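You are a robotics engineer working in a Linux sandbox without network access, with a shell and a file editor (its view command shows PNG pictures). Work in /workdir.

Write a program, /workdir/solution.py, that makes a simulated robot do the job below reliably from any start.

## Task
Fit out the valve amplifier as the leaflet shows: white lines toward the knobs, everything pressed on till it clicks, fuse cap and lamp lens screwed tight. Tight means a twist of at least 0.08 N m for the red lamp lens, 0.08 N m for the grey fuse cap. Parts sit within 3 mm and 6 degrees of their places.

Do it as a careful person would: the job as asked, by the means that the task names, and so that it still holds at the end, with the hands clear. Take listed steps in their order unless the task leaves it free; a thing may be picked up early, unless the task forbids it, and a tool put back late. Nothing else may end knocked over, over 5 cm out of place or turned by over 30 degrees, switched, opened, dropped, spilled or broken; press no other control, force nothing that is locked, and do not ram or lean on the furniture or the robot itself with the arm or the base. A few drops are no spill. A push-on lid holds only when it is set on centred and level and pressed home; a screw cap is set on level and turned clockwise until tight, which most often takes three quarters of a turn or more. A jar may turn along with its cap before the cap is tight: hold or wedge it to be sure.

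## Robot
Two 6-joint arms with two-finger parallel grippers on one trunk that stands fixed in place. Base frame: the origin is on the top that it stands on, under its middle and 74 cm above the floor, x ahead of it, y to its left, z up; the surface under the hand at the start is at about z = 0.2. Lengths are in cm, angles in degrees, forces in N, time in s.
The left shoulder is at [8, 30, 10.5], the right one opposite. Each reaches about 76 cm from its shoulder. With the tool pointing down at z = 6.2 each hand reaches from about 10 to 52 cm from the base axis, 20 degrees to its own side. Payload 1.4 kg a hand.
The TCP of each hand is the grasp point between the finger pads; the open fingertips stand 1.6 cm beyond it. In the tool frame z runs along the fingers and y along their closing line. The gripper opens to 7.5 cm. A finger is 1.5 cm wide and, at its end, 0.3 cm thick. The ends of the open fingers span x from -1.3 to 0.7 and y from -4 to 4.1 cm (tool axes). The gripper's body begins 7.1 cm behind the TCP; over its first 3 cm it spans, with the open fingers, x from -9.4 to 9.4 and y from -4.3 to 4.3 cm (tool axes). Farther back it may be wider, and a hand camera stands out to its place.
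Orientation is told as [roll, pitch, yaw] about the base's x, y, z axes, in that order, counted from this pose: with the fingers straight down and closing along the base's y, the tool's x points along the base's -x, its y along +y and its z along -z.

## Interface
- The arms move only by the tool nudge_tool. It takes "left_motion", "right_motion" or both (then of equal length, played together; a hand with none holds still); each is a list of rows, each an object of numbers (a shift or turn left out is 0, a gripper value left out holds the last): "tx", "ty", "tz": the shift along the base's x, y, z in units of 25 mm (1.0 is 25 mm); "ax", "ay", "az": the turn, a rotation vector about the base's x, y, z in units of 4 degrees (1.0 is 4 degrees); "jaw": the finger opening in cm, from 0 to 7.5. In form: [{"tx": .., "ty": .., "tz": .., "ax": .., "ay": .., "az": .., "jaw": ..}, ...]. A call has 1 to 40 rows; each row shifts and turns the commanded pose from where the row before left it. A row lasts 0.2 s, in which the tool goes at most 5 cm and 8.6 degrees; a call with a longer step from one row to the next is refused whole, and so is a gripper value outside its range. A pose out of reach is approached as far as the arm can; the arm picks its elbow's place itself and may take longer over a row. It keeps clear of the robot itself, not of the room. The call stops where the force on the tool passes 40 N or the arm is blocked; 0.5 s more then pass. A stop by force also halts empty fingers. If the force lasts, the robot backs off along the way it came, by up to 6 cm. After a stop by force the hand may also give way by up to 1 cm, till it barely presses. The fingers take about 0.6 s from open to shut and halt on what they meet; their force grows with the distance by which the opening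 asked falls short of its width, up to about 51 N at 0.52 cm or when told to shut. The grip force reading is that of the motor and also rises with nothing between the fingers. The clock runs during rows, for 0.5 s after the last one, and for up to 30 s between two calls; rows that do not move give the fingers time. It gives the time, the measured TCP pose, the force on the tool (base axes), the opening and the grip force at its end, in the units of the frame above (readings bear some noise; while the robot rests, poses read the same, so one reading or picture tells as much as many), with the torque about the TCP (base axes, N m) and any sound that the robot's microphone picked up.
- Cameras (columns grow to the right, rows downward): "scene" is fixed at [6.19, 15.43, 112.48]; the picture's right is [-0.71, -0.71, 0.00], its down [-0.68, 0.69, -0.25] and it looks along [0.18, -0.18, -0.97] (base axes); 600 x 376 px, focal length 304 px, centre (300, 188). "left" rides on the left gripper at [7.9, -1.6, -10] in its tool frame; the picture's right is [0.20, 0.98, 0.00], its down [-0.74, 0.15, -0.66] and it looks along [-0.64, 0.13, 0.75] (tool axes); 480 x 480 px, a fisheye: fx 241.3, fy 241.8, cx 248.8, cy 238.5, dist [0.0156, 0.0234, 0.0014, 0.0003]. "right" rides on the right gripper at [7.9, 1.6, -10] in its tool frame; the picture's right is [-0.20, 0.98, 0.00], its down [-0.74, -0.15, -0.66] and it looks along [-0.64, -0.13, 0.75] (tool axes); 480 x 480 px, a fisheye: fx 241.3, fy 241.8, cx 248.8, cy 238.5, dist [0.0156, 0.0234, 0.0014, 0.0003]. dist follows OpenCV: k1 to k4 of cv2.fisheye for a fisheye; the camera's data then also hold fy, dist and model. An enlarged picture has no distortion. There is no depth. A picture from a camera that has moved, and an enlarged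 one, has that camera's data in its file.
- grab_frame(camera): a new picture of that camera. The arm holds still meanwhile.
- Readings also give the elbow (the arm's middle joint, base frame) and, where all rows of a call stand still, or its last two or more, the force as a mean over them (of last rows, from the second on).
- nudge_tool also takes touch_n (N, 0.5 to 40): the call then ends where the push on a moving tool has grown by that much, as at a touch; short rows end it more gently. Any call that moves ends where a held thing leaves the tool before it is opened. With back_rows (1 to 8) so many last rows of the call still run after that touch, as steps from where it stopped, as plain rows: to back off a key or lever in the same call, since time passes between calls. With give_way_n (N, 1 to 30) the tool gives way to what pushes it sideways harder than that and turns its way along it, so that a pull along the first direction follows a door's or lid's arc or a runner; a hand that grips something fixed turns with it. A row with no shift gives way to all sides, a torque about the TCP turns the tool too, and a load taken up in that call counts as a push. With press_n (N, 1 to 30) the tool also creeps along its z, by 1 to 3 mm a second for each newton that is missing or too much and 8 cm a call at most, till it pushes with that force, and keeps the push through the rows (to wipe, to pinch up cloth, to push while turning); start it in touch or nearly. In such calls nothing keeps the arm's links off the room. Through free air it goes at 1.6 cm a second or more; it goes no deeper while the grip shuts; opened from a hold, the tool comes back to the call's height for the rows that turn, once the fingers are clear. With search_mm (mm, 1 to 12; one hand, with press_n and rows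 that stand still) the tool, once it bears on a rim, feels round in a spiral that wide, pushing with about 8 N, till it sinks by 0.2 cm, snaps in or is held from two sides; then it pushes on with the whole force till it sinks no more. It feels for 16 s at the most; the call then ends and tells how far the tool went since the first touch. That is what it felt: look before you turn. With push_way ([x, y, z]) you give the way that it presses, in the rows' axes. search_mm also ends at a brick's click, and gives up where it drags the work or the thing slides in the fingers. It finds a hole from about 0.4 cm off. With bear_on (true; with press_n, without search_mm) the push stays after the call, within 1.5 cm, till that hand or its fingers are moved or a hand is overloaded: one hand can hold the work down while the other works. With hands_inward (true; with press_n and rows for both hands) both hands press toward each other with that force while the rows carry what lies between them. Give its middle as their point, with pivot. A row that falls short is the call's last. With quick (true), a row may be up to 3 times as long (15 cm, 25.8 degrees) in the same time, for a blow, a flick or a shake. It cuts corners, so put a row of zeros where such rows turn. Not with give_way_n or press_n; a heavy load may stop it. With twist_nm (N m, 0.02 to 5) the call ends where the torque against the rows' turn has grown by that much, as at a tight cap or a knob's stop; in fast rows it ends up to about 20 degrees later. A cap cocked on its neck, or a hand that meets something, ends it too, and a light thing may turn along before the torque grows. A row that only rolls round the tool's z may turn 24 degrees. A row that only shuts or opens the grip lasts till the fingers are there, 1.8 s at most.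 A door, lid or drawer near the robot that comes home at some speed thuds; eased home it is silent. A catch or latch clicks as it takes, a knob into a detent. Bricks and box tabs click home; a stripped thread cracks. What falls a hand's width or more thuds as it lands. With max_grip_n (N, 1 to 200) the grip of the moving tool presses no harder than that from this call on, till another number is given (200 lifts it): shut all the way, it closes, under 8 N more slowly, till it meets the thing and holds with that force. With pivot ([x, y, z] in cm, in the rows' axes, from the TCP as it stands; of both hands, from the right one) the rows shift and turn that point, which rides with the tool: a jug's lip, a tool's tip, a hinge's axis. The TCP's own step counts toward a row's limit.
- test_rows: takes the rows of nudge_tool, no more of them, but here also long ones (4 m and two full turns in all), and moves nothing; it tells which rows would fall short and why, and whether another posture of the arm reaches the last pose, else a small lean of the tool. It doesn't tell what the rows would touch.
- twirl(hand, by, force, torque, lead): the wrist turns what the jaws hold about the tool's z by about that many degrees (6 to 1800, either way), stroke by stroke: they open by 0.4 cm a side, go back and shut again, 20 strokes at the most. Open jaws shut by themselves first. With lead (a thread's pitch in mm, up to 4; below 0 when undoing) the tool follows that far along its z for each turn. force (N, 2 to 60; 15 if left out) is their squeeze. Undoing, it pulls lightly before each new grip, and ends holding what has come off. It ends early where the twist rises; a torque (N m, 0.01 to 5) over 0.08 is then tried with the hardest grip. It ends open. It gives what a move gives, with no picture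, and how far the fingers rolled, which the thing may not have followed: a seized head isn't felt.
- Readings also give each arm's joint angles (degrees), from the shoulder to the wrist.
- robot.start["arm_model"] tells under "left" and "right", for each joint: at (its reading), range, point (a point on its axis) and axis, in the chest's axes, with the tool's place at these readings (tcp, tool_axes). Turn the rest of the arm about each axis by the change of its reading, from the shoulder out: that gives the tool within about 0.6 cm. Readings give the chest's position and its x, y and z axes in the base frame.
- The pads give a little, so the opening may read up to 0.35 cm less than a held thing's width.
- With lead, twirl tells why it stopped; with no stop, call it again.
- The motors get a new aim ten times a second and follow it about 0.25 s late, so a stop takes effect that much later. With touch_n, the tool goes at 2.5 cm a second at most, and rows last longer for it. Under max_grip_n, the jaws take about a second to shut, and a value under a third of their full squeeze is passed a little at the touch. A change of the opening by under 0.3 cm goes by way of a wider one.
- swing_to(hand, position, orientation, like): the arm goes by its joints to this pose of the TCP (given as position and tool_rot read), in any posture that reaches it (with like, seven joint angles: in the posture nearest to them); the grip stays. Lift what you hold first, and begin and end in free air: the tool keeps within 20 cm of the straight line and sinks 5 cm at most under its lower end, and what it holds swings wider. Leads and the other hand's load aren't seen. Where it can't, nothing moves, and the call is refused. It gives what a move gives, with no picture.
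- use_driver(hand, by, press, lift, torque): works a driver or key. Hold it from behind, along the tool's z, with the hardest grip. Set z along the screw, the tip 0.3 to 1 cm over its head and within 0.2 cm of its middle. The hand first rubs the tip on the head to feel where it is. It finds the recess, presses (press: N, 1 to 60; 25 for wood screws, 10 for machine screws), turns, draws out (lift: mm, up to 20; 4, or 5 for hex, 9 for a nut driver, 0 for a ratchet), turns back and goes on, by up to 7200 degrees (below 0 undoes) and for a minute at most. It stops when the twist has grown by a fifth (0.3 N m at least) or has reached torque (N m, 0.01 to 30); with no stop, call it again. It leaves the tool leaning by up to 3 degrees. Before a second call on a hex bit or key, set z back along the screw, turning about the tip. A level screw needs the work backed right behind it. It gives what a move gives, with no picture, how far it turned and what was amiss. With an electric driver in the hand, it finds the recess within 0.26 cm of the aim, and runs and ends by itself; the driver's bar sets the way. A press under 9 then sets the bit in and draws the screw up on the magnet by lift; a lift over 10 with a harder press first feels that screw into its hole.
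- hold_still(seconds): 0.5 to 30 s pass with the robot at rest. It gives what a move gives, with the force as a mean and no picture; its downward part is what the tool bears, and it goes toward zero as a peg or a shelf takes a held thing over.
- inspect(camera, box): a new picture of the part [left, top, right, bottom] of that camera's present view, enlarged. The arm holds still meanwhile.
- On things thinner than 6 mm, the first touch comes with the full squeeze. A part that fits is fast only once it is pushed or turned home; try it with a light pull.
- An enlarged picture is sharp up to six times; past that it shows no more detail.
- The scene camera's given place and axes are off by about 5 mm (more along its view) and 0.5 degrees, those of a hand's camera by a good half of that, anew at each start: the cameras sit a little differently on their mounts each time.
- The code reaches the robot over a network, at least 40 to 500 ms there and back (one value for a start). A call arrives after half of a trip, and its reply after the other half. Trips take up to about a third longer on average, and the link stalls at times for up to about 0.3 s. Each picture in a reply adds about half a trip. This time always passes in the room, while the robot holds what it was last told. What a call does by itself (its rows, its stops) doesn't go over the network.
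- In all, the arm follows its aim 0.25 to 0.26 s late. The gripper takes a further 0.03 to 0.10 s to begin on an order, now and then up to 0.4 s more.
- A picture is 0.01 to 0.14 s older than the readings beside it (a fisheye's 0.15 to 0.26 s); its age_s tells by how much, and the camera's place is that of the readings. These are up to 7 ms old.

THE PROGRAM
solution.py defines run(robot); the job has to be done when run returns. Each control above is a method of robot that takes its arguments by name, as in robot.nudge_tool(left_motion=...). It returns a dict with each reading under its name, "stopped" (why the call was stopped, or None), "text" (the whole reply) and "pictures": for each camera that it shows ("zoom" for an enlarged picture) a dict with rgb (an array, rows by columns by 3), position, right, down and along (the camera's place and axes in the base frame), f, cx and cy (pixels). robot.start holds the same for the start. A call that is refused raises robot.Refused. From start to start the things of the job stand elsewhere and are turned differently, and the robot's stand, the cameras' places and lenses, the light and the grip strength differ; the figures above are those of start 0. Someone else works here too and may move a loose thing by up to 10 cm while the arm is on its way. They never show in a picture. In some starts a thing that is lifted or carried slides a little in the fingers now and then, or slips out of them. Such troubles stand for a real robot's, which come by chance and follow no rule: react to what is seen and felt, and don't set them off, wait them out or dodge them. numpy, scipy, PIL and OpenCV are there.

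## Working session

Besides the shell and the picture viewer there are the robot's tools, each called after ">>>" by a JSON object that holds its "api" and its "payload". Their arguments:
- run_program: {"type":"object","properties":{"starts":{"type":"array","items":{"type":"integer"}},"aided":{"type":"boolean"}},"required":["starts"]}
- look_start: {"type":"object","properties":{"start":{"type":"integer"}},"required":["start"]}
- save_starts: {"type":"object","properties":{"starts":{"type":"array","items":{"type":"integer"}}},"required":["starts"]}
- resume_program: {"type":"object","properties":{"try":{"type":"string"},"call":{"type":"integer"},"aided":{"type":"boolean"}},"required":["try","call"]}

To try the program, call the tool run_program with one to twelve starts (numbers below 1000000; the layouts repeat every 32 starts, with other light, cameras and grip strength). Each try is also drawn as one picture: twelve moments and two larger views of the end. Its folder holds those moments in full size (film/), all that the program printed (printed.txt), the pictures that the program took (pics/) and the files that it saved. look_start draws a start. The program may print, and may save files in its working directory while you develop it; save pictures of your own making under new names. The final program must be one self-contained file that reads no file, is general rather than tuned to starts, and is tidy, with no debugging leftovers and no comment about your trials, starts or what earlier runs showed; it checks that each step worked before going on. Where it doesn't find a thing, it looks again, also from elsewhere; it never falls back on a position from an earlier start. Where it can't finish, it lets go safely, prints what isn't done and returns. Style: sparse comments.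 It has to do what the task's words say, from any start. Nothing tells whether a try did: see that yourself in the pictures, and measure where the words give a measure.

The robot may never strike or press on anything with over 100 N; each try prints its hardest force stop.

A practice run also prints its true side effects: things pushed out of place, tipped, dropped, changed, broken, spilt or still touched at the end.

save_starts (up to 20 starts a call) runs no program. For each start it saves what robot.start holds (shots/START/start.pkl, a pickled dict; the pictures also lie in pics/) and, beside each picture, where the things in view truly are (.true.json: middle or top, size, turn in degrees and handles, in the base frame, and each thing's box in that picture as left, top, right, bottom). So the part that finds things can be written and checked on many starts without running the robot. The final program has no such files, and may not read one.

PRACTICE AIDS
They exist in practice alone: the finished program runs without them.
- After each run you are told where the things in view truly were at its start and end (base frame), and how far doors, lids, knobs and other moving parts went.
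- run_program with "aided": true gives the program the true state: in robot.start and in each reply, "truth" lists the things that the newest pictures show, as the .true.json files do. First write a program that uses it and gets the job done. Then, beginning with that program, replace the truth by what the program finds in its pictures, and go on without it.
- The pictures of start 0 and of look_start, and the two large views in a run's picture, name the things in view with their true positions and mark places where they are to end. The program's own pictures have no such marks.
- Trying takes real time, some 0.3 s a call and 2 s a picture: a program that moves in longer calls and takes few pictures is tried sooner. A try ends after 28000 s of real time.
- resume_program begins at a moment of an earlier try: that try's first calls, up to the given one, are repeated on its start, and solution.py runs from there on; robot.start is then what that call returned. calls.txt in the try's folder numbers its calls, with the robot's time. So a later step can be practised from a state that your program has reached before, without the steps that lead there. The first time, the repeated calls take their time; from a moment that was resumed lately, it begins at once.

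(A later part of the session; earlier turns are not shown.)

```bash
cd /workdir; cat src/room.py src/shape.py
```

```text
def behind(p, d, low, high, radius):
    """Whether the stretches from p to p + d (3, ...) pass through a cylinder about the z axis."""
    dz = np.where(np.abs(d[2]) < 1e-6, 1e-6, d[2])
    a, b = (low - p[2]) / dz, (high - p[2]) / dz
    first, last = np.maximum(np.minimum(a, b), 0), np.minimum(np.maximum(a, b), 1)
    t = np.clip(-(p[0] * d[0] + p[1] * d[1]) / (d[0] ** 2 + d[1] ** 2 + 1e-9), first, last)
    return (first < last) & ((p[0] + t * d[0]) ** 2 + (p[1] + t * d[1]) ** 2 < radius ** 2)


class Solid:
    """A box, or with one radius a cylinder about its z axis."""

    def __init__(self, T, half):
        self.T, self.half = T.astype(np.float32), np.array(half, np.float32)
        reach = np.abs(T[:3, :3]) @ self.half[[0, -2, -1]]
        self.low, self.high = T[:3, 3] - reach, T[:3, 3] + reach

    def distance(self, P):
        p = np.abs((P - self.T[:3, 3]) @ self.T[:3, :3]).T
        d = (p if len(self.half) == 3 else np.stack([np.hypot(p[0], p[1]), p[2]])) - self.half[:, None]
        return np.sqrt((np.maximum(d, 0) ** 2).sum(0)) + np.minimum(d.max(0), 0)

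    def hides(self, P, eye):
        p = ((P - self.T[:3, 3]) @ self.T[:3, :3]).T
        d = ((eye - self.T[:3, 3]) @ self.T[:3, :3])[:, None] - p
        if len(self.half) == 2:
            return behind(p, d, -self.half[1], self.half[1], self.half[0])
        a, b = ((side * self.half[:, None] - p) / (d + 1e-9) for side in (-1, 1))
        return np.maximum(np.minimum(a, b).max(0), 0) < np.minimum(np.maximum(a, b).min(0), 1)


def in_sight(P, eye, solids):
    ok = np.ones(len(P), bool)
    if len(P):
        low, high = np.minimum(P.min(0), eye), np.maximum(P.max(0), eye)
        for solid in solids:
            if (solid.low < high).all() and (solid.high > low).all():
                ok &= ~solid.hides(P, eye)
    return ok


def box(low, high, T=np.eye(4)):
    low, high = np.array(low, float), np.array(high, float)
    return Solid(T @ pose(p=(low + high) / 2), (high - low) / 2)


def frame(z, x=(1.0, 0.0, 0.0)):
    """Rotation with the given z axis, its x axis as near to x as can be."""
    z = unit(z)
    y = np.cross(z, x)
    y = unit(y if np.linalg.norm(y) > 1e-3 else np.cross(z, (0.3, 1.0, 0.2)))
    return np.c_[np.cross(y, z), y, z]


def rod(a, b, radius):
    a, b = np.array(a, float), np.array(b, float)
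    return Solid(pose(frame(b - a), (a + b) / 2), (radius, np.linalg.norm(b - a) / 2))


def clearance(P, radii, solids, most=6.0):
    """Least distance of each set of balls (N, S, 3) from the solids."""
    P = P.astype(np.float32)
    room = np.full(len(P), most)
    low, high = (P - radii[:, None]).min(1), (P + radii[:, None]).max(1)
    for solid in solids:
        gap = np.maximum(solid.low - high, low - solid.high).max(1)
        near = np.flatnonzero((gap < room) & (room > -1))
        if len(near):
            d = solid.distance(P[near].reshape(-1, 3)).reshape(len(near), -1) - radii
            room[near] = np.minimum(room[near], d.min(1))
    return room


FINGER = np.array([(x, r, z, r) for z, r, xs in (
    (1.4, 0.2, (-0.8, -0.2, 0.4)), (0.7, 0.27, (-1.35, -0.5, 0.35)), (0.0, 0.35, (-2.0, -0.9, 0.25)),
    (-1.0, 0.55, (-2.7, -1.3, 0.1)), (-2.2, 0.8, (-3.5, -1.8, -0.1)), (-3.8, 1.25, (-5.0, -2.8, -0.6)),
    (-5.6, 1.5, (-8.3, -6.0, -3.4, -0.8))) for x in xs])
PALM = np.array([(x, y, -7.6, 1.7) for x in (-8.2, -5.6, -3.1, -0.5) for y in (-3.1, 0.0, 3.1)]
                + [(-4.4, 0, -11, 3.5), (-4.4, 0, -14, 3.5), (-4.4, 0, -17, 4.6), (-8.5, 0, -10, 1.9)])
BOOM = np.array([(8.5, 1.7, -10.9, 2.1), (5.8, 1.3, -10.8, 1.1), (3.4, 1.0, -10.6, 1.1), (1.0, 0.6, -10.4, 1.1)])


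def hand_balls(hand, jaw):
    """Balls (x, y, z, radius) that fill the gripper and its camera, in the tool frame."""
    finger = FINGER + (0, jaw / 2, 0, 0)
    return np.r_[finger, finger * (1, -1, 1, 1), PALM, BOOM * (1, -SIDE[hand], 1, 1)]


def link_balls(joints):
    """Balls along the upper arm and forearm, from the joints that chain() gives."""
    shares = np.array([(0.35, 0.65, 0, 0), (0, 1, 0, 0), (0, 0.75, 0.25, 0), (0, 0.5, 0.5, 0), (0, 0.25, 0.75, 0),
                       (0, 0, 1, 0), (0, 0, 0.5, 0.5)])
    return shares @ joints, np.array([4.5, 7.0, 6.5, 5.5, 5.0, 5.0, 6.0])


def chassis_solids():
    """The chassis, its two transformers and the rack beside it."""
    solids = [box((-11.5, -16, 0), (11.5, 16, DECK)), box((-12.7, 20, 0), (12.7, 32.4, RACK_TOP))]
    for s in (1, -1):
        solids += [box((5.5, 11 * s - 4.2, DECK), (10.5, 11 * s + 4.2, 13.2)), box((4.2, 11 * s - 3.3, DECK), (11.6, 11 * s + 3.3, 12.3))]
    return solids


def stud_solids():
    """The sockets, shafts, lamp and fuse holder."""
    return ([rod(p - 1.5 * UP, p, 1.65) for p in SOCKETS]
            + [rod(p, p + high * UP, r) for p, high, r in zip(FRONT, (1.5, 1.5, 1.5, 1.45, 2.2), (0.3, 0.3, 0.3, 0.75, 0.75))])


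def leaflet_solids(front, left, right):
    slope = spin(1, 34.5)
    middle = np.array([front + 1.3, (left + right) / 2, 7.0]) + slope @ (3.0, 0, 16.5)
    return [box((front, right, 0), (front + 21, left, 7.0)), Solid(pose(slope, middle), (3.2, (left - right) / 2 - 1.2, 17.5))]


def bench_solids():
    """The leaflet and the neighbouring workplaces."""
    solids = leaflet_solids(15.8, 22.8, -22.8) + leaflet_solids(15.5, 88, 44.6) + leaflet_solids(2.5, -53.5, -90)
    return solids + [box((-12.2, 38.8, 0), (-7.8, 57, 1.6)), rod((-3, 44.5, 0), (-3, 44.5, 1.9), 1.7), box((1, 38.6, 0), (6.3, 56, 1.0)),
                     box((10, 40, 0), (12, 55, 3.0)), box((-12, 57, 0), (11, 76, 5.6)), box((-30, -95, 0), (2, -60, 9))]


def body_solids(stand):
    """The camera's mast and the arms' feet, as widely as the robot keeps clear of them."""
    solids = [rod(*apply(stand, ((0, 0, 0), (0, 0, 3.5))), 5.8), rod(*apply(stand, ((0.5, 0, 0), (-17, 0, 60))), 4.2)]
    for side in (1, -1):
        foot = stand @ pose(p=(SHOULDER_X, SHOULDER_Y * side, 0))
        solids += [box((-4.6, -wide, 0), (4.6, wide, high), foot) for wide, high in ((11.8, 2.6), (10, 4.8), (7.5, 6.3))]
        solids.append(rod(*apply(foot, (5 * UP, 14.5 * UP)), 6.0))
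    return solids


class Shape:
    """A round thing as a camera sees it; s runs along its axis.

    rings are (s, radius, weight), flanks (weight, s, radius, s, radius, ...), opaque stretches (s, s, radius)."""

    def __init__(self, rings, flanks, opaque):
        self.rings, self.flanks, self.opaque = rings, flanks, opaque
        self.tables = {}

    def table(self, spacing):
        if spacing not in self.tables:
            rows = []
            for s, r, weight in self.rings:
                count = max(6, round(2 * math.pi * r / spacing))
                rows += [(s, r, 2 * math.pi * (k + 0.5) / count, 0, 0, weight) for k in range(count)]
            for weight, *line in self.flanks:
                s, r = np.array(line, float).reshape(-1, 2).T
                run = np.r_[0, np.cumsum(np.hypot(np.diff(s), np.diff(r)))]
                count = max(1, round(run[-1] / spacing))
                for at in (np.arange(count) + 0.5) / count * run[-1]:
                    slope = (np.diff(r) / np.diff(s))[np.searchsorted(run, at) - 1]
                    rows += [(np.interp(at, run, s), np.interp(at, run, r), 0, slope, side, weight) for side in (1, -1)]
            self.tables[spacing] = np.array(rows, np.float32).T
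        return self.tables[spacing]

    def hidden(self, p, d):
        return np.any([behind(p, d, a + 0.03, b - 0.03, r - 0.04) for a, b, r in self.opaque], 0)

    def outline(self, foot, axis, eye, spacing):
        """For N poses: points on the visible edges, the directions across these edges, and weights."""
        s, r, angle, slope, side, weight = self.table(spacing)
        R, out, high = facing(foot, axis, eye)
        graze = (r + slope * (high - s)) / out
        cos = np.where(side == 0, np.cos(angle), np.clip(graze, -1, 1))
        sin = np.where(side == 0, np.sin(angle), side * np.sqrt(1 - cos * cos))
        p = np.stack([r * cos, r * sin, s + 0 * cos])
        d = np.stack([out - p[0], -p[1], high - p[2]])
        across = np.stack([cos, sin, np.where(side == 0, -(cos * d[0] + sin * d[1]) / (d[2] + 1e-6), -slope)], -1)
        weight = weight * ((side == 0) | (np.abs(graze) < 1)) * ~self.hidden(p, d)
        return foot[:, None] + np.moveaxis(p, 0, -1) @ R, unit(across) @ R, weight


class Cluster:
    """Several shapes that stand at fixed offsets from one foot."""

    def __init__(self, members):
        self.members = members

    def outline(self, foot, axis, eye, spacing):
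        outlines = [shape.outline(foot + offset, axis, eye, spacing) for shape, offset in self.members]
        return [np.concatenate(each, 1) for each in zip(*outlines)]


def near(T, shift, turn):
    """What is known of a pose that lies within about so many cm and degrees of T."""
    doubt = np.r_[np.broadcast_to(shift, 3), np.broadcast_to(turn, 3)]
    return lambda X: difference(T, X) / doubt


def facing(foot, axis, eye):
    """Axes (as rows) of round things with x toward the eye, and the eye's distance from and along each axis."""
    high = ((eye - foot) * axis).sum(-1, keepdims=True)
    x = eye - foot - high * axis + 1e-6
    out = np.linalg.norm(x, axis=-1, keepdims=True)
    return np.stack([x / out, np.cross(axis, x / out), axis], 1), out, high


def edge_profiles(view, P, across, step, span):
    """The change of colour at each of 2 * span + 1 steps across an outline."""
    uv = view.project(P)
    ahead = view.project(P + across * step) - uv
    aside = view.project(P + np.cross(across, unit(view.eye - P)) * step) - uv
    pixels = step * view.scale(P.mean(0))
    grid = (uv[:, None, None] + ahead[:, None, None] * np.arange(-span - 1, span + 2)[:, None, None]
            + aside[:, None, None] * np.array([-1, 0, 1])[:, None] * max(1.5, 2 / pixels))
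    tone = view.tones(grid, 0.7 * pixels).mean(2)
    return np.linalg.norm((tone[:, 2:] - tone[:, :-2]) / tone.mean(1, keepdims=True), axis=-1) / min(1.0, pixels)


def align(shape, views, T, known, reaches, spacing=0.2):
    """Moves a shape's pose onto the edges in the views; known(T) is what else is known, as weighted misfits.

    Each view may be off by its doubt. Returns the pose, the share of the outline that lies on edges,
    and how far the shape appears shifted in each view."""
    rng = np.random.default_rng(0)
    span, size, share = 10, 6 + 3 * len(views), 0.0
    doubt = np.repeat([view.doubt for view in views], 3)
    shifts = np.zeros(size - 6)
    for reach in reaches:
        J, rises, weights = [], [], []
        for k, view in enumerate(views):
            P, across, weight = (a[0] for a in shape.outline(T[None, :3, 3], T[None, :3, 2], view.eye, spacing))
            ok = (weight > 0) & view.sees(P)
            if ok.sum() > 5:
                P, across = P[ok], across[ok]
                step = max(reach / span, 0.4 / view.scale(P.mean(0)))
                rises.append(edge_profiles(view, P + shifts[3 * k:3 * k + 3], across, step, span))
                J.append(np.c_[across, np.radians(np.cross(P - T[:3, 3], across)), np.kron(np.eye(len(views))[k], across)] / step)
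                weights.append(weight[ok])
        if not J:
            return T, 0.0, shifts.reshape(-1, 3)
        J, rise, weight = np.concatenate(J), np.concatenate(rises), np.concatenate(weights)
        before, mid, after, rows = rise[:, :-2], rise[:, 1:-1], rise[:, 2:], np.arange(len(J))
        crest = (mid >= before) & (mid > after)
        at = np.arange(1 - span, span) + crest * 0.5 * (before - after) / (before - 2 * mid + after - 1e-9)
        strength = crest * mid / (0.5 * mid + 0.5 * mid.max(1, keepdims=True) + 0.04)
        miss = known(T)
        K = np.stack([known(nudged(T, d)) - miss for d in np.eye(6) * 0.01], 1) / 0.01
        K, miss = block_diag(K, np.diag(1 / doubt)), np.r_[miss, shifts / doubt]
        damping = (J.T @ J / len(J) + np.eye(size) * 0.1) / span ** 2
        spread = np.linalg.inv(K.T @ K + 8 * damping)
        x = -spread @ K.T @ miss
        if reach > 0.15:
            grid = np.arange(-span, span + 0.1, 0.5)
            gain = (strength[:, :, None] * np.exp(-0.5 * ((at[:, :, None] - grid) / 1.4) ** 2)).max(1)
            gain[:, [0, -1]] = 0
            for _ in range(6):
                tries = x + rng.normal(size=(250, size)) @ np.linalg.cholesky(spread).T
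                tries[0] = x
                cell = np.clip(np.rint((tries @ J.T + span) * 2), 0, len(grid) - 1).astype(int)
                score = gain[rows, cell] @ weight - 0.5 * ((tries @ K.T + miss) ** 2).sum(1)
                best = tries[np.argsort(-score)[:20]]
                x, spread = best[:8].mean(0), 0.4 * spread + 0.6 * np.cov(best.T)
        for width in (2.5, 2.0, 1.5, 1.2, 1.2):
            pull = strength * np.exp(-0.5 * ((at - (J @ x)[:, None]) / width) ** 2)
            aim, trust = at[rows, pull.argmax(1)], pull.max(1) * weight
            x = np.linalg.solve(0.3 * (J.T * trust) @ J + K.T @ K + damping, 0.3 * (J.T * trust) @ aim - K.T @ miss)
        T, shifts, share = nudged(T, x), shifts + x[6:], trust.sum() / weight.sum()
    return T, share, shifts.reshape(-1, 3)


def white_line(kind, views, T):
    """The turn about its axis that brings a pose's x onto the part's white line, or None; and the sides seen bare."""
    low, high, radius = kind.line
    angle, s = np.meshgrid(np.radians(np.arange(360)), np.linspace(low, high, 24), indexing="ij")
    p = np.stack([radius * np.cos(angle), radius * np.sin(angle), s])
    P, half = apply(T, np.moveaxis(p, 0, -1)), round(math.degrees(0.18 / radius))
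    best, turn, bare = 0.0, None, np.zeros(360, bool)
    for view in views:
        d = apply(inv(T), view.eye)[:, None, None] - p
        square = (d[0] * p[0] + d[1] * p[1]) / np.hypot(d[0], d[1]) / radius
        seen = (square > 0.25) & ~kind.shape.hidden(p, d) & view.sees(P)
        tone = np.log(view.tones(view.project(P), 0.7).min(-1))
        rise = (np.roll(tone, -4, 0) - np.roll(tone, 4, 0)) * (np.roll(seen, -4, 0) & np.roll(seen, 4, 0))
        rise = rise.sum(1) / np.maximum((rise != 0).sum(1), 5)
        score = np.sqrt(np.maximum(np.roll(rise, half), 0) * np.maximum(-np.roll(rise, -half), 0))
        top, plain = score.argmax(), (seen & (square > 0.35)).sum(1) >= 8
        bare |= np.roll(plain, half + 4) & np.roll(plain, -half - 4) & (view.scale(T[:3, 3]) > 22)
        if score[top] > 0.4 and score[top] * square[top, 0] > best:
            around = np.arange(-5, 6)
            pull = np.maximum(score[(top + around) % 360] - 0.6 * score[top], 0)
            best, turn = score[top] * square[top, 0], (top + pull @ around / pull.sum() + 180) % 360 - 180
    return turn, bare
```

```bash
cd /workdir; cat src/arm.py src/route.py
```

```text
class Snag(Exception):
    """A step did not go as it should."""


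class Stuck(Exception):
    """The job can't go on."""


class Gone(Snag):
    """A part is not where it was."""

    def __init__(self, part):
        super().__init__("the %s is not where it was" % part.kind.name)
        self.part = part


LAG = np.array([0.42, 1.1, 1.3, 1.25, 1.05, 0.85])  # degrees by which friction keeps a joint behind its aim
PLAY = np.array([0.135, 0.04, 0.03, 0.04, 0.1, 0.09])
CHOICES = np.array([[k >> j & 1 for j in range(6)] for k in range(1, 64)])
EFFORT = np.array([0.7, 0.7, 0.6, 0.45, 0.4, 0.35])  # about the cm that a degree of each joint moves the hand
STIFFNESS = np.radians([80, 80, 80, 10, 10, 10])  # N m a degree
# An arm's errors: six joint offsets, then shift and turn of its camera, then of its foot.
ERROR_MEAN = np.r_[0, 0.8, -0.65, 0, 0, 0, 0, 0, -0.15, 0, 0, 0, 0, 0, -0.5, 0, -0.8, 0]
ERROR_SPREAD = np.r_[0.9, 0.45, 0.5, 3, 3, 3, [0.3] * 3, [0.2] * 3, 1.3, 0.5, 0.4, 0.4, 0.5, 0.01]


def read_pose(reply, hand):
    R = Rotation.from_euler("xyz", reply[hand + "_tool_rot"], degrees=True).as_matrix()
    return pose(R @ TOOL_DOWN, reply[hand + "_position"])


def difference(A, B):
    """Shift and turn that lead from pose A to pose B."""
    return np.concatenate([B[..., :3, 3] - A[..., :3, 3], rotvec(B[..., :3, :3] @ np.swapaxes(A[..., :3, :3], -1, -2))], -1)


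def apart(a, b):
    """Distance between postures, about as the hand moves."""
    return np.linalg.norm((b - a) * EFFORT, axis=-1)


class Arm:
    """One arm: what its readings say, where it truly is, and how to move it."""

    def __init__(self, robot, hand):
        self.robot, self.hand = robot, hand
        self.lens = View(robot.start["pictures"][hand])
        self.told_mount = inv(read_pose(robot.start, hand)) @ self.lens.told
        self.stand, self.parked = np.eye(4), RAISED
        self.sights, self.barred = [], np.zeros((0, 6))
        self.jaw, self.clicks = 7.5, 0
        self.load = np.zeros((0, 4))
        self.links, self.stick = np.zeros(6), np.array([LAG, LAG])
        self.note(robot.start)
        self.aim, self.adrift = self.q.copy(), True
        self.set_error(ERROR_MEAN)

    def note(self, reply):
        hand = self.hand
        self.reply, self.gap = reply, reply[hand + "_finger_gap"]
        self.clicks += any(line.startswith("heard") and "snap" in line for line in reply.get("text", "").splitlines())
        q = from_reading(hand, reply[hand + "_joint angles"])
        weight = np.repeat([2.0, 1.0], 3)
        miss = difference(fk(hand, q), read_pose(reply, hand)) * weight
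        self.q = q + np.linalg.lstsq(np.r_[jacobian(hand, q) * weight[:, None], np.eye(6)], np.r_[miss, np.zeros(6)], rcond=None)[0]
        self.links = np.clip(self.links, self.q - PLAY, self.q + PLAY)  # the angles beyond the gears' play
        return reply

    def set_error(self, x):
        self.error, self.offset = x, x[:6]
        self.mount = nudged(self.told_mount, x[6:12])
        foot = pose(p=(SHOULDER_X, SIDE[self.hand] * SHOULDER_Y, SHOULDER_Z))
        self.base, self.shoulder = self.stand @ nudged(foot, x[12:]) @ inv(foot), (self.stand @ foot)[:3, 3]

    def pose_at(self, q):
        return self.base @ fk(self.hand, q + self.offset)

    @property
    def tool(self):
        return self.pose_at(self.links)

    def joints_for(self, T):
        q, margin = ik(self.hand, inv(self.base) @ T)
        q, span = q - self.offset, limits(self.hand)
        return q, np.minimum(margin + 2, np.minimum(q - span[:, 0], span[:, 1] - q).min(-1))

    def learn(self, view, places):
        """Refits the arm's errors with one more view whose true pose is known from the given landmarks."""
        seen = view.project(places).ravel()
        J = np.stack([view.project(places, nudged(view.T, d)).ravel() - seen for d in np.eye(6) * 0.01], 1) / 0.01
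        spread = np.linalg.inv(J.T @ J / 0.08 ** 2 + np.eye(6) * 0.01) + np.diag(np.repeat([0.03, 0.07], 3) ** 2)
        self.sights.append((self.links, view.T, np.linalg.inv(np.linalg.cholesky(spread))))
        q, T, white = map(np.array, zip(*self.sights))

        def misfit(x):
            self.set_error(x)
            return np.r_[(white @ difference(T, self.pose_at(q) @ self.mount)[..., None]).ravel(), (x - ERROR_MEAN) / ERROR_SPREAD]
        self.set_error(least_squares(misfit, self.error, loss="soft_l1", f_scale=2.0, x_scale=ERROR_SPREAD).x)

    def balls(self, q, jaw=None, load=None):
        T, joints = chain(self.hand, q + self.offset)
        T = self.base @ T
        own = np.r_[hand_balls(self.hand, self.jaw if jaw is None else jaw), self.load if load is None else load]
        centres, radii = link_balls(apply(self.base, joints))
        return np.concatenate([own[:, :3] @ T[:, :3, :3].transpose(0, 2, 1) + T[:, None, :3, 3], centres], 1), np.r_[own[:, 3], radii]

    def camera_room(self, q):
        """How far the camera stays from the upper arm in each posture."""
        T, joints = chain(self.hand, q)
        way, eye = unit(joints[:, 1] - joints[:, 0]), T[:, :3] @ self.mount[:, 3] - joints[:, 0]
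        return np.linalg.norm(eye - way * np.clip((eye * way).sum(1, keepdims=True), 0, UPPER), axis=1) - 7.8

    def leeway(self, q):
        """The most room that postures can have, going by those in which the arm was kept off the robot's body."""
        return 0.6 * apart(q[:, None], self.barred).min(1, initial=20)

    def solids(self, girth=7.0, q=None, load=True):
        T, joints = chain(self.hand, (self.q if q is None else q) + self.offset)
        T, joints, y = self.base @ T, apply(self.base, joints), -1.7 * SIDE[self.hand]
        hand = [box((-10, -4.6, -22), (1.2, 4.6, -6), T), box((0, y - 2.2, -13), (10.6, y + 2.2, -8.8), T)]
        load = [Solid(T @ pose(p=ball[:3]), [ball[3]] * 2) for ball in self.load if load]
        return [rod(a, b, girth) for a, b in zip(joints, joints[1:])] + hand + self.fingers(T) + load

    def faces(self, T, P):
        """Which points lie well within the camera's field, clear of the fingers, for each tool pose."""
        way = unit((P - (T @ self.mount)[:, None, :3, 3]) @ T[:, :3, :3])
        return (way @ self.mount[:3, 2] > 0.68) & (way[..., 0] > -0.42)

    def look(self, place=None, half=None):
        """A picture of the hand camera: all of it, or enlarged about a place."""
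        T = self.tool @ self.mount
        if place is None:
            return View(self.robot.grab_frame(camera=self.hand)["pictures"][self.hand], T)
        uv = self.lens.project(place, T)
        size = float(np.clip(self.lens.f[0] * math.atan2(half, np.linalg.norm(place - T[:3, 3])), 40, 120))
        uv = np.clip(uv, size, 480 - size)
        frame_box = [float(v) for v in np.r_[uv - size, uv + size]]
        return View(self.robot.inspect(camera=self.hand, box=frame_box)["pictures"]["zoom"], T)

    def follow(self, aims, jaw=None, **options):
        """Plays joint aims as rows; tells whether all of them ran."""
        span = limits(self.hand)
        aims = self.spaced([self.aim] + list(np.clip(aims, span[:, 0] + 0.2, span[:, 1] - 0.2)), 4.8, 8.4)
        for at in range(0, len(aims), 40):
            part = np.r_[[self.aim], aims[at:at + 40]]
            T = fk(self.hand, part)
            steps = difference(T[:-1], T[1:]) / np.repeat([2.5, 4.0], 3)
            rows = [dict(zip(("tx", "ty", "tz", "ax", "ay", "az"), map(float, step))) for step in steps]
            if jaw is not None:
                rows[0]["jaw"] = self.jaw = float(np.clip(jaw, 0, 7.5))
            reply = self.note(self.robot.nudge_tool(**{self.hand + "_motion": rows}, **options))
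            self.aim = part[-1]
            self.links = np.where(np.ptp(part, axis=0) > 4, self.q - np.clip(self.aim - self.q, -PLAY, PLAY), self.links)
            if "would meet" in reply["text"]:
                rows = [int(row) for row in re.findall(r"row (\d+)", reply["text"])] or [-1]
                self.barred = np.r_[self.barred, part[np.minimum(rows, len(part) - 1)]]
            if reply["stopped"] or "out of reach" in reply["text"]:
                self.aim, self.adrift = self.q.copy(), True
                return False
        return True

    def wait(self, rows=1, jaw=None, **options):
        return self.follow([self.aim] * rows, jaw, **options)

    def anchor(self):
        """Gives the motors a known aim again after a call that ended on its own."""
        T = fk(self.hand, self.q)
        angles = Rotation.from_matrix(T[:3, :3] @ TOOL_DOWN).as_euler("xyz", degrees=True)
        aim = self.q.copy()
        try:
            self.note(self.robot.swing_to(hand=self.hand, position=[float(v) for v in T[:3, 3]],
                                          orientation=[float(v) for v in angles], like=to_reading(self.hand, aim)))
            self.aim, self.adrift = aim, bool(self.reply["stopped"])
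        except self.robot.Refused:
            pass

    def spaced(self, path, pace, turn):
        """Joint aims along a path, so spaced that no row exceeds the pace (cm) or the turn (degrees)."""
        aims = []
        for a, b in zip(path, path[1:]):
            fine = np.linspace(a, b, 41)
            T = fk(self.hand, fine)
            d = difference(T[:-1], T[1:])
            rows = np.maximum(np.linalg.norm(d[:, :3], axis=1) / pace, np.linalg.norm(d[:, 3:], axis=1) / turn)
            rows = np.r_[0, np.cumsum(np.maximum(rows, np.abs(b - a).max() / 40 / (1.5 * turn)) + 1e-9)]
            marks = np.interp(np.linspace(0, rows[-1], math.ceil(rows[-1]) + 1)[1:], rows, np.linspace(0, 1, 41))
            aims += [a + m * (b - a) for m in marks]
        return aims

    def travel(self, path, jaw=None):
        if self.adrift:
            self.anchor()
        way = path[-1] - path[-2]
        end = path[-1] + LAG * np.clip(way, -0.8, 0.8)
        if not self.follow(self.spaced([self.aim] + list(path[1:-1]) + [end], 4.2, 8.2), jaw):
            raise Snag("the %s arm was stopped on its way" % self.hand)

    def line(self, A, B, pace, turn=3.0):
        """Joint angles along the straight way between two tool poses."""
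        d = difference(A, B)
        count = max(1, math.ceil(np.linalg.norm(d[:3]) / pace), math.ceil(np.linalg.norm(d[3:]) / turn))
        q, margin = self.joints_for(np.array([nudged(A, d * k / count) for k in range(count + 1)]))
        if margin[1:].min() < -0.5:
            raise Snag("out of the %s arm's reach" % self.hand)
        return q

    def lead(self, q):
        """Aims that make the joints pass through the angles q[1:] in spite of their friction."""
        ahead = np.clip(self.aim - self.q, -LAG * 1.3, LAG * 1.3)
        aims, rest = [], q[0].copy()
        for b in q[1:]:
            moving = np.abs(b - rest) > 0.08
            ahead = np.where(moving, np.sign(b - rest) * (LAG * 0.85 + PLAY), ahead)
            rest = np.where(moving, b, rest)
            aims.append(b + ahead)
        return aims

    def glide(self, T, pace=1.0, **options):
        return self.follow(self.lead(self.line(self.tool, T, pace)), **options)

    def pulse(self, want):
        """Overcomes the friction of some joints for a moment, so that they slip by about the wanted degrees."""
        way, before = np.sign(want), self.q
        side = (want > 0).astype(int), np.arange(6)
        kick = self.stick[side] + np.minimum(1.3 * np.abs(want), np.abs(want) + 0.2)
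        easy = (self.stick[1] - self.stick[0]) / 2
        rest = before + np.where(way == 0, np.clip(self.aim - before, easy - 0.5 * LAG, easy + 0.5 * LAG), easy + want + 0.2 * way * LAG)
        if not self.follow([np.where(way == 0, rest, before + way * kick), rest]):
            raise Snag("the %s arm was stopped" % self.hand)
        went = way * (self.q - before)
        change = np.where(went < 0.03, 0.16 * LAG + 0.6 * np.abs(want), 0.7 * (np.abs(want) - went))
        self.stick[side] = np.clip(self.stick[side] + np.abs(way) * np.clip(change, -0.4 * LAG, 0.5 * LAG), -0.3 * LAG, 3 * LAG)

    def home_in(self, T, point, slack, tries=14):
        """Works the tool toward a pose till its point is within the slack: (aside, up, tilt, turn)."""
        slack = np.array(slack, float)[[0, 0, 1, 2, 2, 3]]
        for left in range(tries, -1, -1):
            miss = difference(self.tool @ pose(p=point), T @ pose(p=point)) / slack
            worst = max(np.hypot(*miss[:2]), abs(miss[2]), np.hypot(*miss[3:5]), abs(miss[5]))
            if worst < 1 + 0.08 * (tries - left) or not left:
                return worst
            J = jacobian(self.hand, self.links + self.offset, point)
            J = np.kron(np.eye(2), self.base[:3, :3]) @ J / slack[:, None]
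            steps = np.linalg.pinv(J * CHOICES[:, None]) @ miss * CHOICES
            scatter = ((0.07 + 0.3 * np.abs(steps)) ** 2 * CHOICES) @ (J ** 2).sum(0) + 0.02 * CHOICES.sum(1)
            want = steps[np.argmin(((steps @ J.T - miss) ** 2).sum(1) + 0.35 * scatter)]
            self.pulse(np.where(want == 0, 0, want + self.links + np.sign(want) * PLAY - self.q))

    def yielding(self, point, force):
        """How far the aims must lie from the joints for a point of the tool to push with a force."""
        J = jacobian(self.hand, self.links + self.offset, point)[:3]
        return np.degrees(J.T @ self.base[:3, :3].T @ force / 100) / STIFFNESS

    def push(self, T, point, force):
        aim = self.joints_for(T)[0] + (self.stick[1] - self.stick[0]) / 2 + self.yielding(point, force)
        return self.follow(np.linspace(self.aim, aim, 4)[1:])

    def relax(self):
        self.follow(np.linspace(self.aim, self.q + (self.stick[1] - self.stick[0]) / 2, 4)[1:])

    def dip(self, point, depth):
        """Lowers a point of the tool by the shoulder alone, so that the other joints stay where friction holds them."""
        sink = -depth / jacobian(self.hand, self.q + self.offset, point)[2, 1]
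        aims = np.tile(self.aim, (int(abs(depth) / 0.12) + 2, 1))
        aims[:, 1] = self.q[1] + self.stick[1, 1] + np.linspace(0, sink, len(aims))
        self.follow(aims)

    def sweep(self, q, force, **options):
        """Passes through postures while the pads bear down with a force."""
        bias = [np.degrees(jacobian(self.hand, each, PAD)[2] * -force / 100) / STIFFNESS for each in q[1:]]
        return self.follow(np.add(self.lead(q), bias), **options)

    def fingers(self, T=None):
        """Boxes about the fingers, as far as they hide things from a camera."""
        T, y = self.tool if T is None else T, self.gap / 2 - 0.05
        return [Solid(T @ pose(p=(x, side * (y + thick), z)), (wide, thick, long)) for side in (1, -1) for x, z, wide, thick, long in
                ((-0.4, 1.1, 1.15, 0.3, 0.6), (-1.3, -0.5, 2.05, 0.65, 1.0), (-3.2, -4.3, 4.0, 1.5, 2.8))]


RAISED = np.array([0.0, -15.0, 80.0, 65.0, 0.0, 0.0])


class NoWay(Snag):
    """No clear path was found."""


class Tree:
    """Postures that are known to be joined to one end of a route."""

    def __init__(self, root):
        self.nodes, self.parents = root[None], np.array([-1])

    def grow(self, vias, clear):
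        first = apart(vias[:, None], self.nodes).argmin(1)
        at = self.nodes[first]
        q = at[:, None] + np.arange(1, 7)[:, None] * ((vias - at) * 1.3 / np.maximum(apart(at, vias), 7.8)[:, None])[:, None]
        steps = clear(q.reshape(-1, 6)).reshape(-1, 6).cumprod(1).sum(1)
        went = np.flatnonzero(steps)
        self.nodes, self.parents = np.r_[self.nodes, q[went, steps[went] - 1]], np.r_[self.parents, first[went]]
        return np.arange(len(self.nodes) - len(went), len(self.nodes))

    def back(self, node):
        return [] if node < 0 else [self.nodes[node]] + self.back(self.parents[node])


def route(start, goal, room_at, rng):
    """A joint path that keeps clear of everything; room_at gives the clearance of postures."""
    ends, care = np.array([start, goal]), 1.0
    tight = room_at(ends) - 0.25

    def clear(q):
        return room_at(q) >= np.minimum((tight + 0.12 * care * apart(q[:, None], ends)).min(1), 1 + 2 * care)

    def free(a, b):
        q = np.linspace(a, b, int(apart(a, b) / 1.3) + 2)[1:-1]
        return clear(q[2::4]).all() and clear(q[::4]).all() and clear(q[1::2]).all()

    def shortened(path):
        for k in range(len(path) - 1, 1, -1):
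            if free(path[0], path[k]):
                return [path[0]] + shortened(path[k:])
        return path if len(path) < 3 else [path[0]] + shortened(path[1:])

    def lifted(q, share):
        return q + (RAISED - q) * share * np.array([0, 1, 1, 1, 0.7, 0])

    if free(start, goal):
        return [start, goal]
    for share in (0.25, 0.5, 0.75, 1.0):
        path = [start, lifted(start, share), lifted(goal, share), goal]
        if all(free(path[k], path[k + 1]) for k in (1, 0, 2)):
            return shortened(path)
    trees = Tree(start), Tree(goal)
    for turn in range(240):
        care = min(1.0, 1.25 - turn / 200)
        tree, other = trees[turn % 2], trees[1 - turn % 2]
        vias = np.r_[lifted(start + (goal - start) * rng.uniform(-0.1, 1.1, (14, 6)), rng.uniform(0, 1, (14, 1))),
                     rng.choice(tree.nodes, 16)] + rng.normal(0, 14, (30, 6))
        new = tree.grow(np.clip(vias, (-140, -50, 28, -85, -85, -115), (140, 110, 170, 85, 85, 115)), clear)
        gaps = apart(tree.nodes[new, None], other.nodes)
        for k in rng.permutation(len(new))[:3]:
            if free(tree.nodes[new[k]], other.nodes[gaps[k].argmin()]):
                path = tree.back(new[k])[::-1] + other.back(gaps[k].argmin())
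                return shortened(path[::-1] if turn % 2 else path)
    raise NoWay("no clear way for the arm")
```

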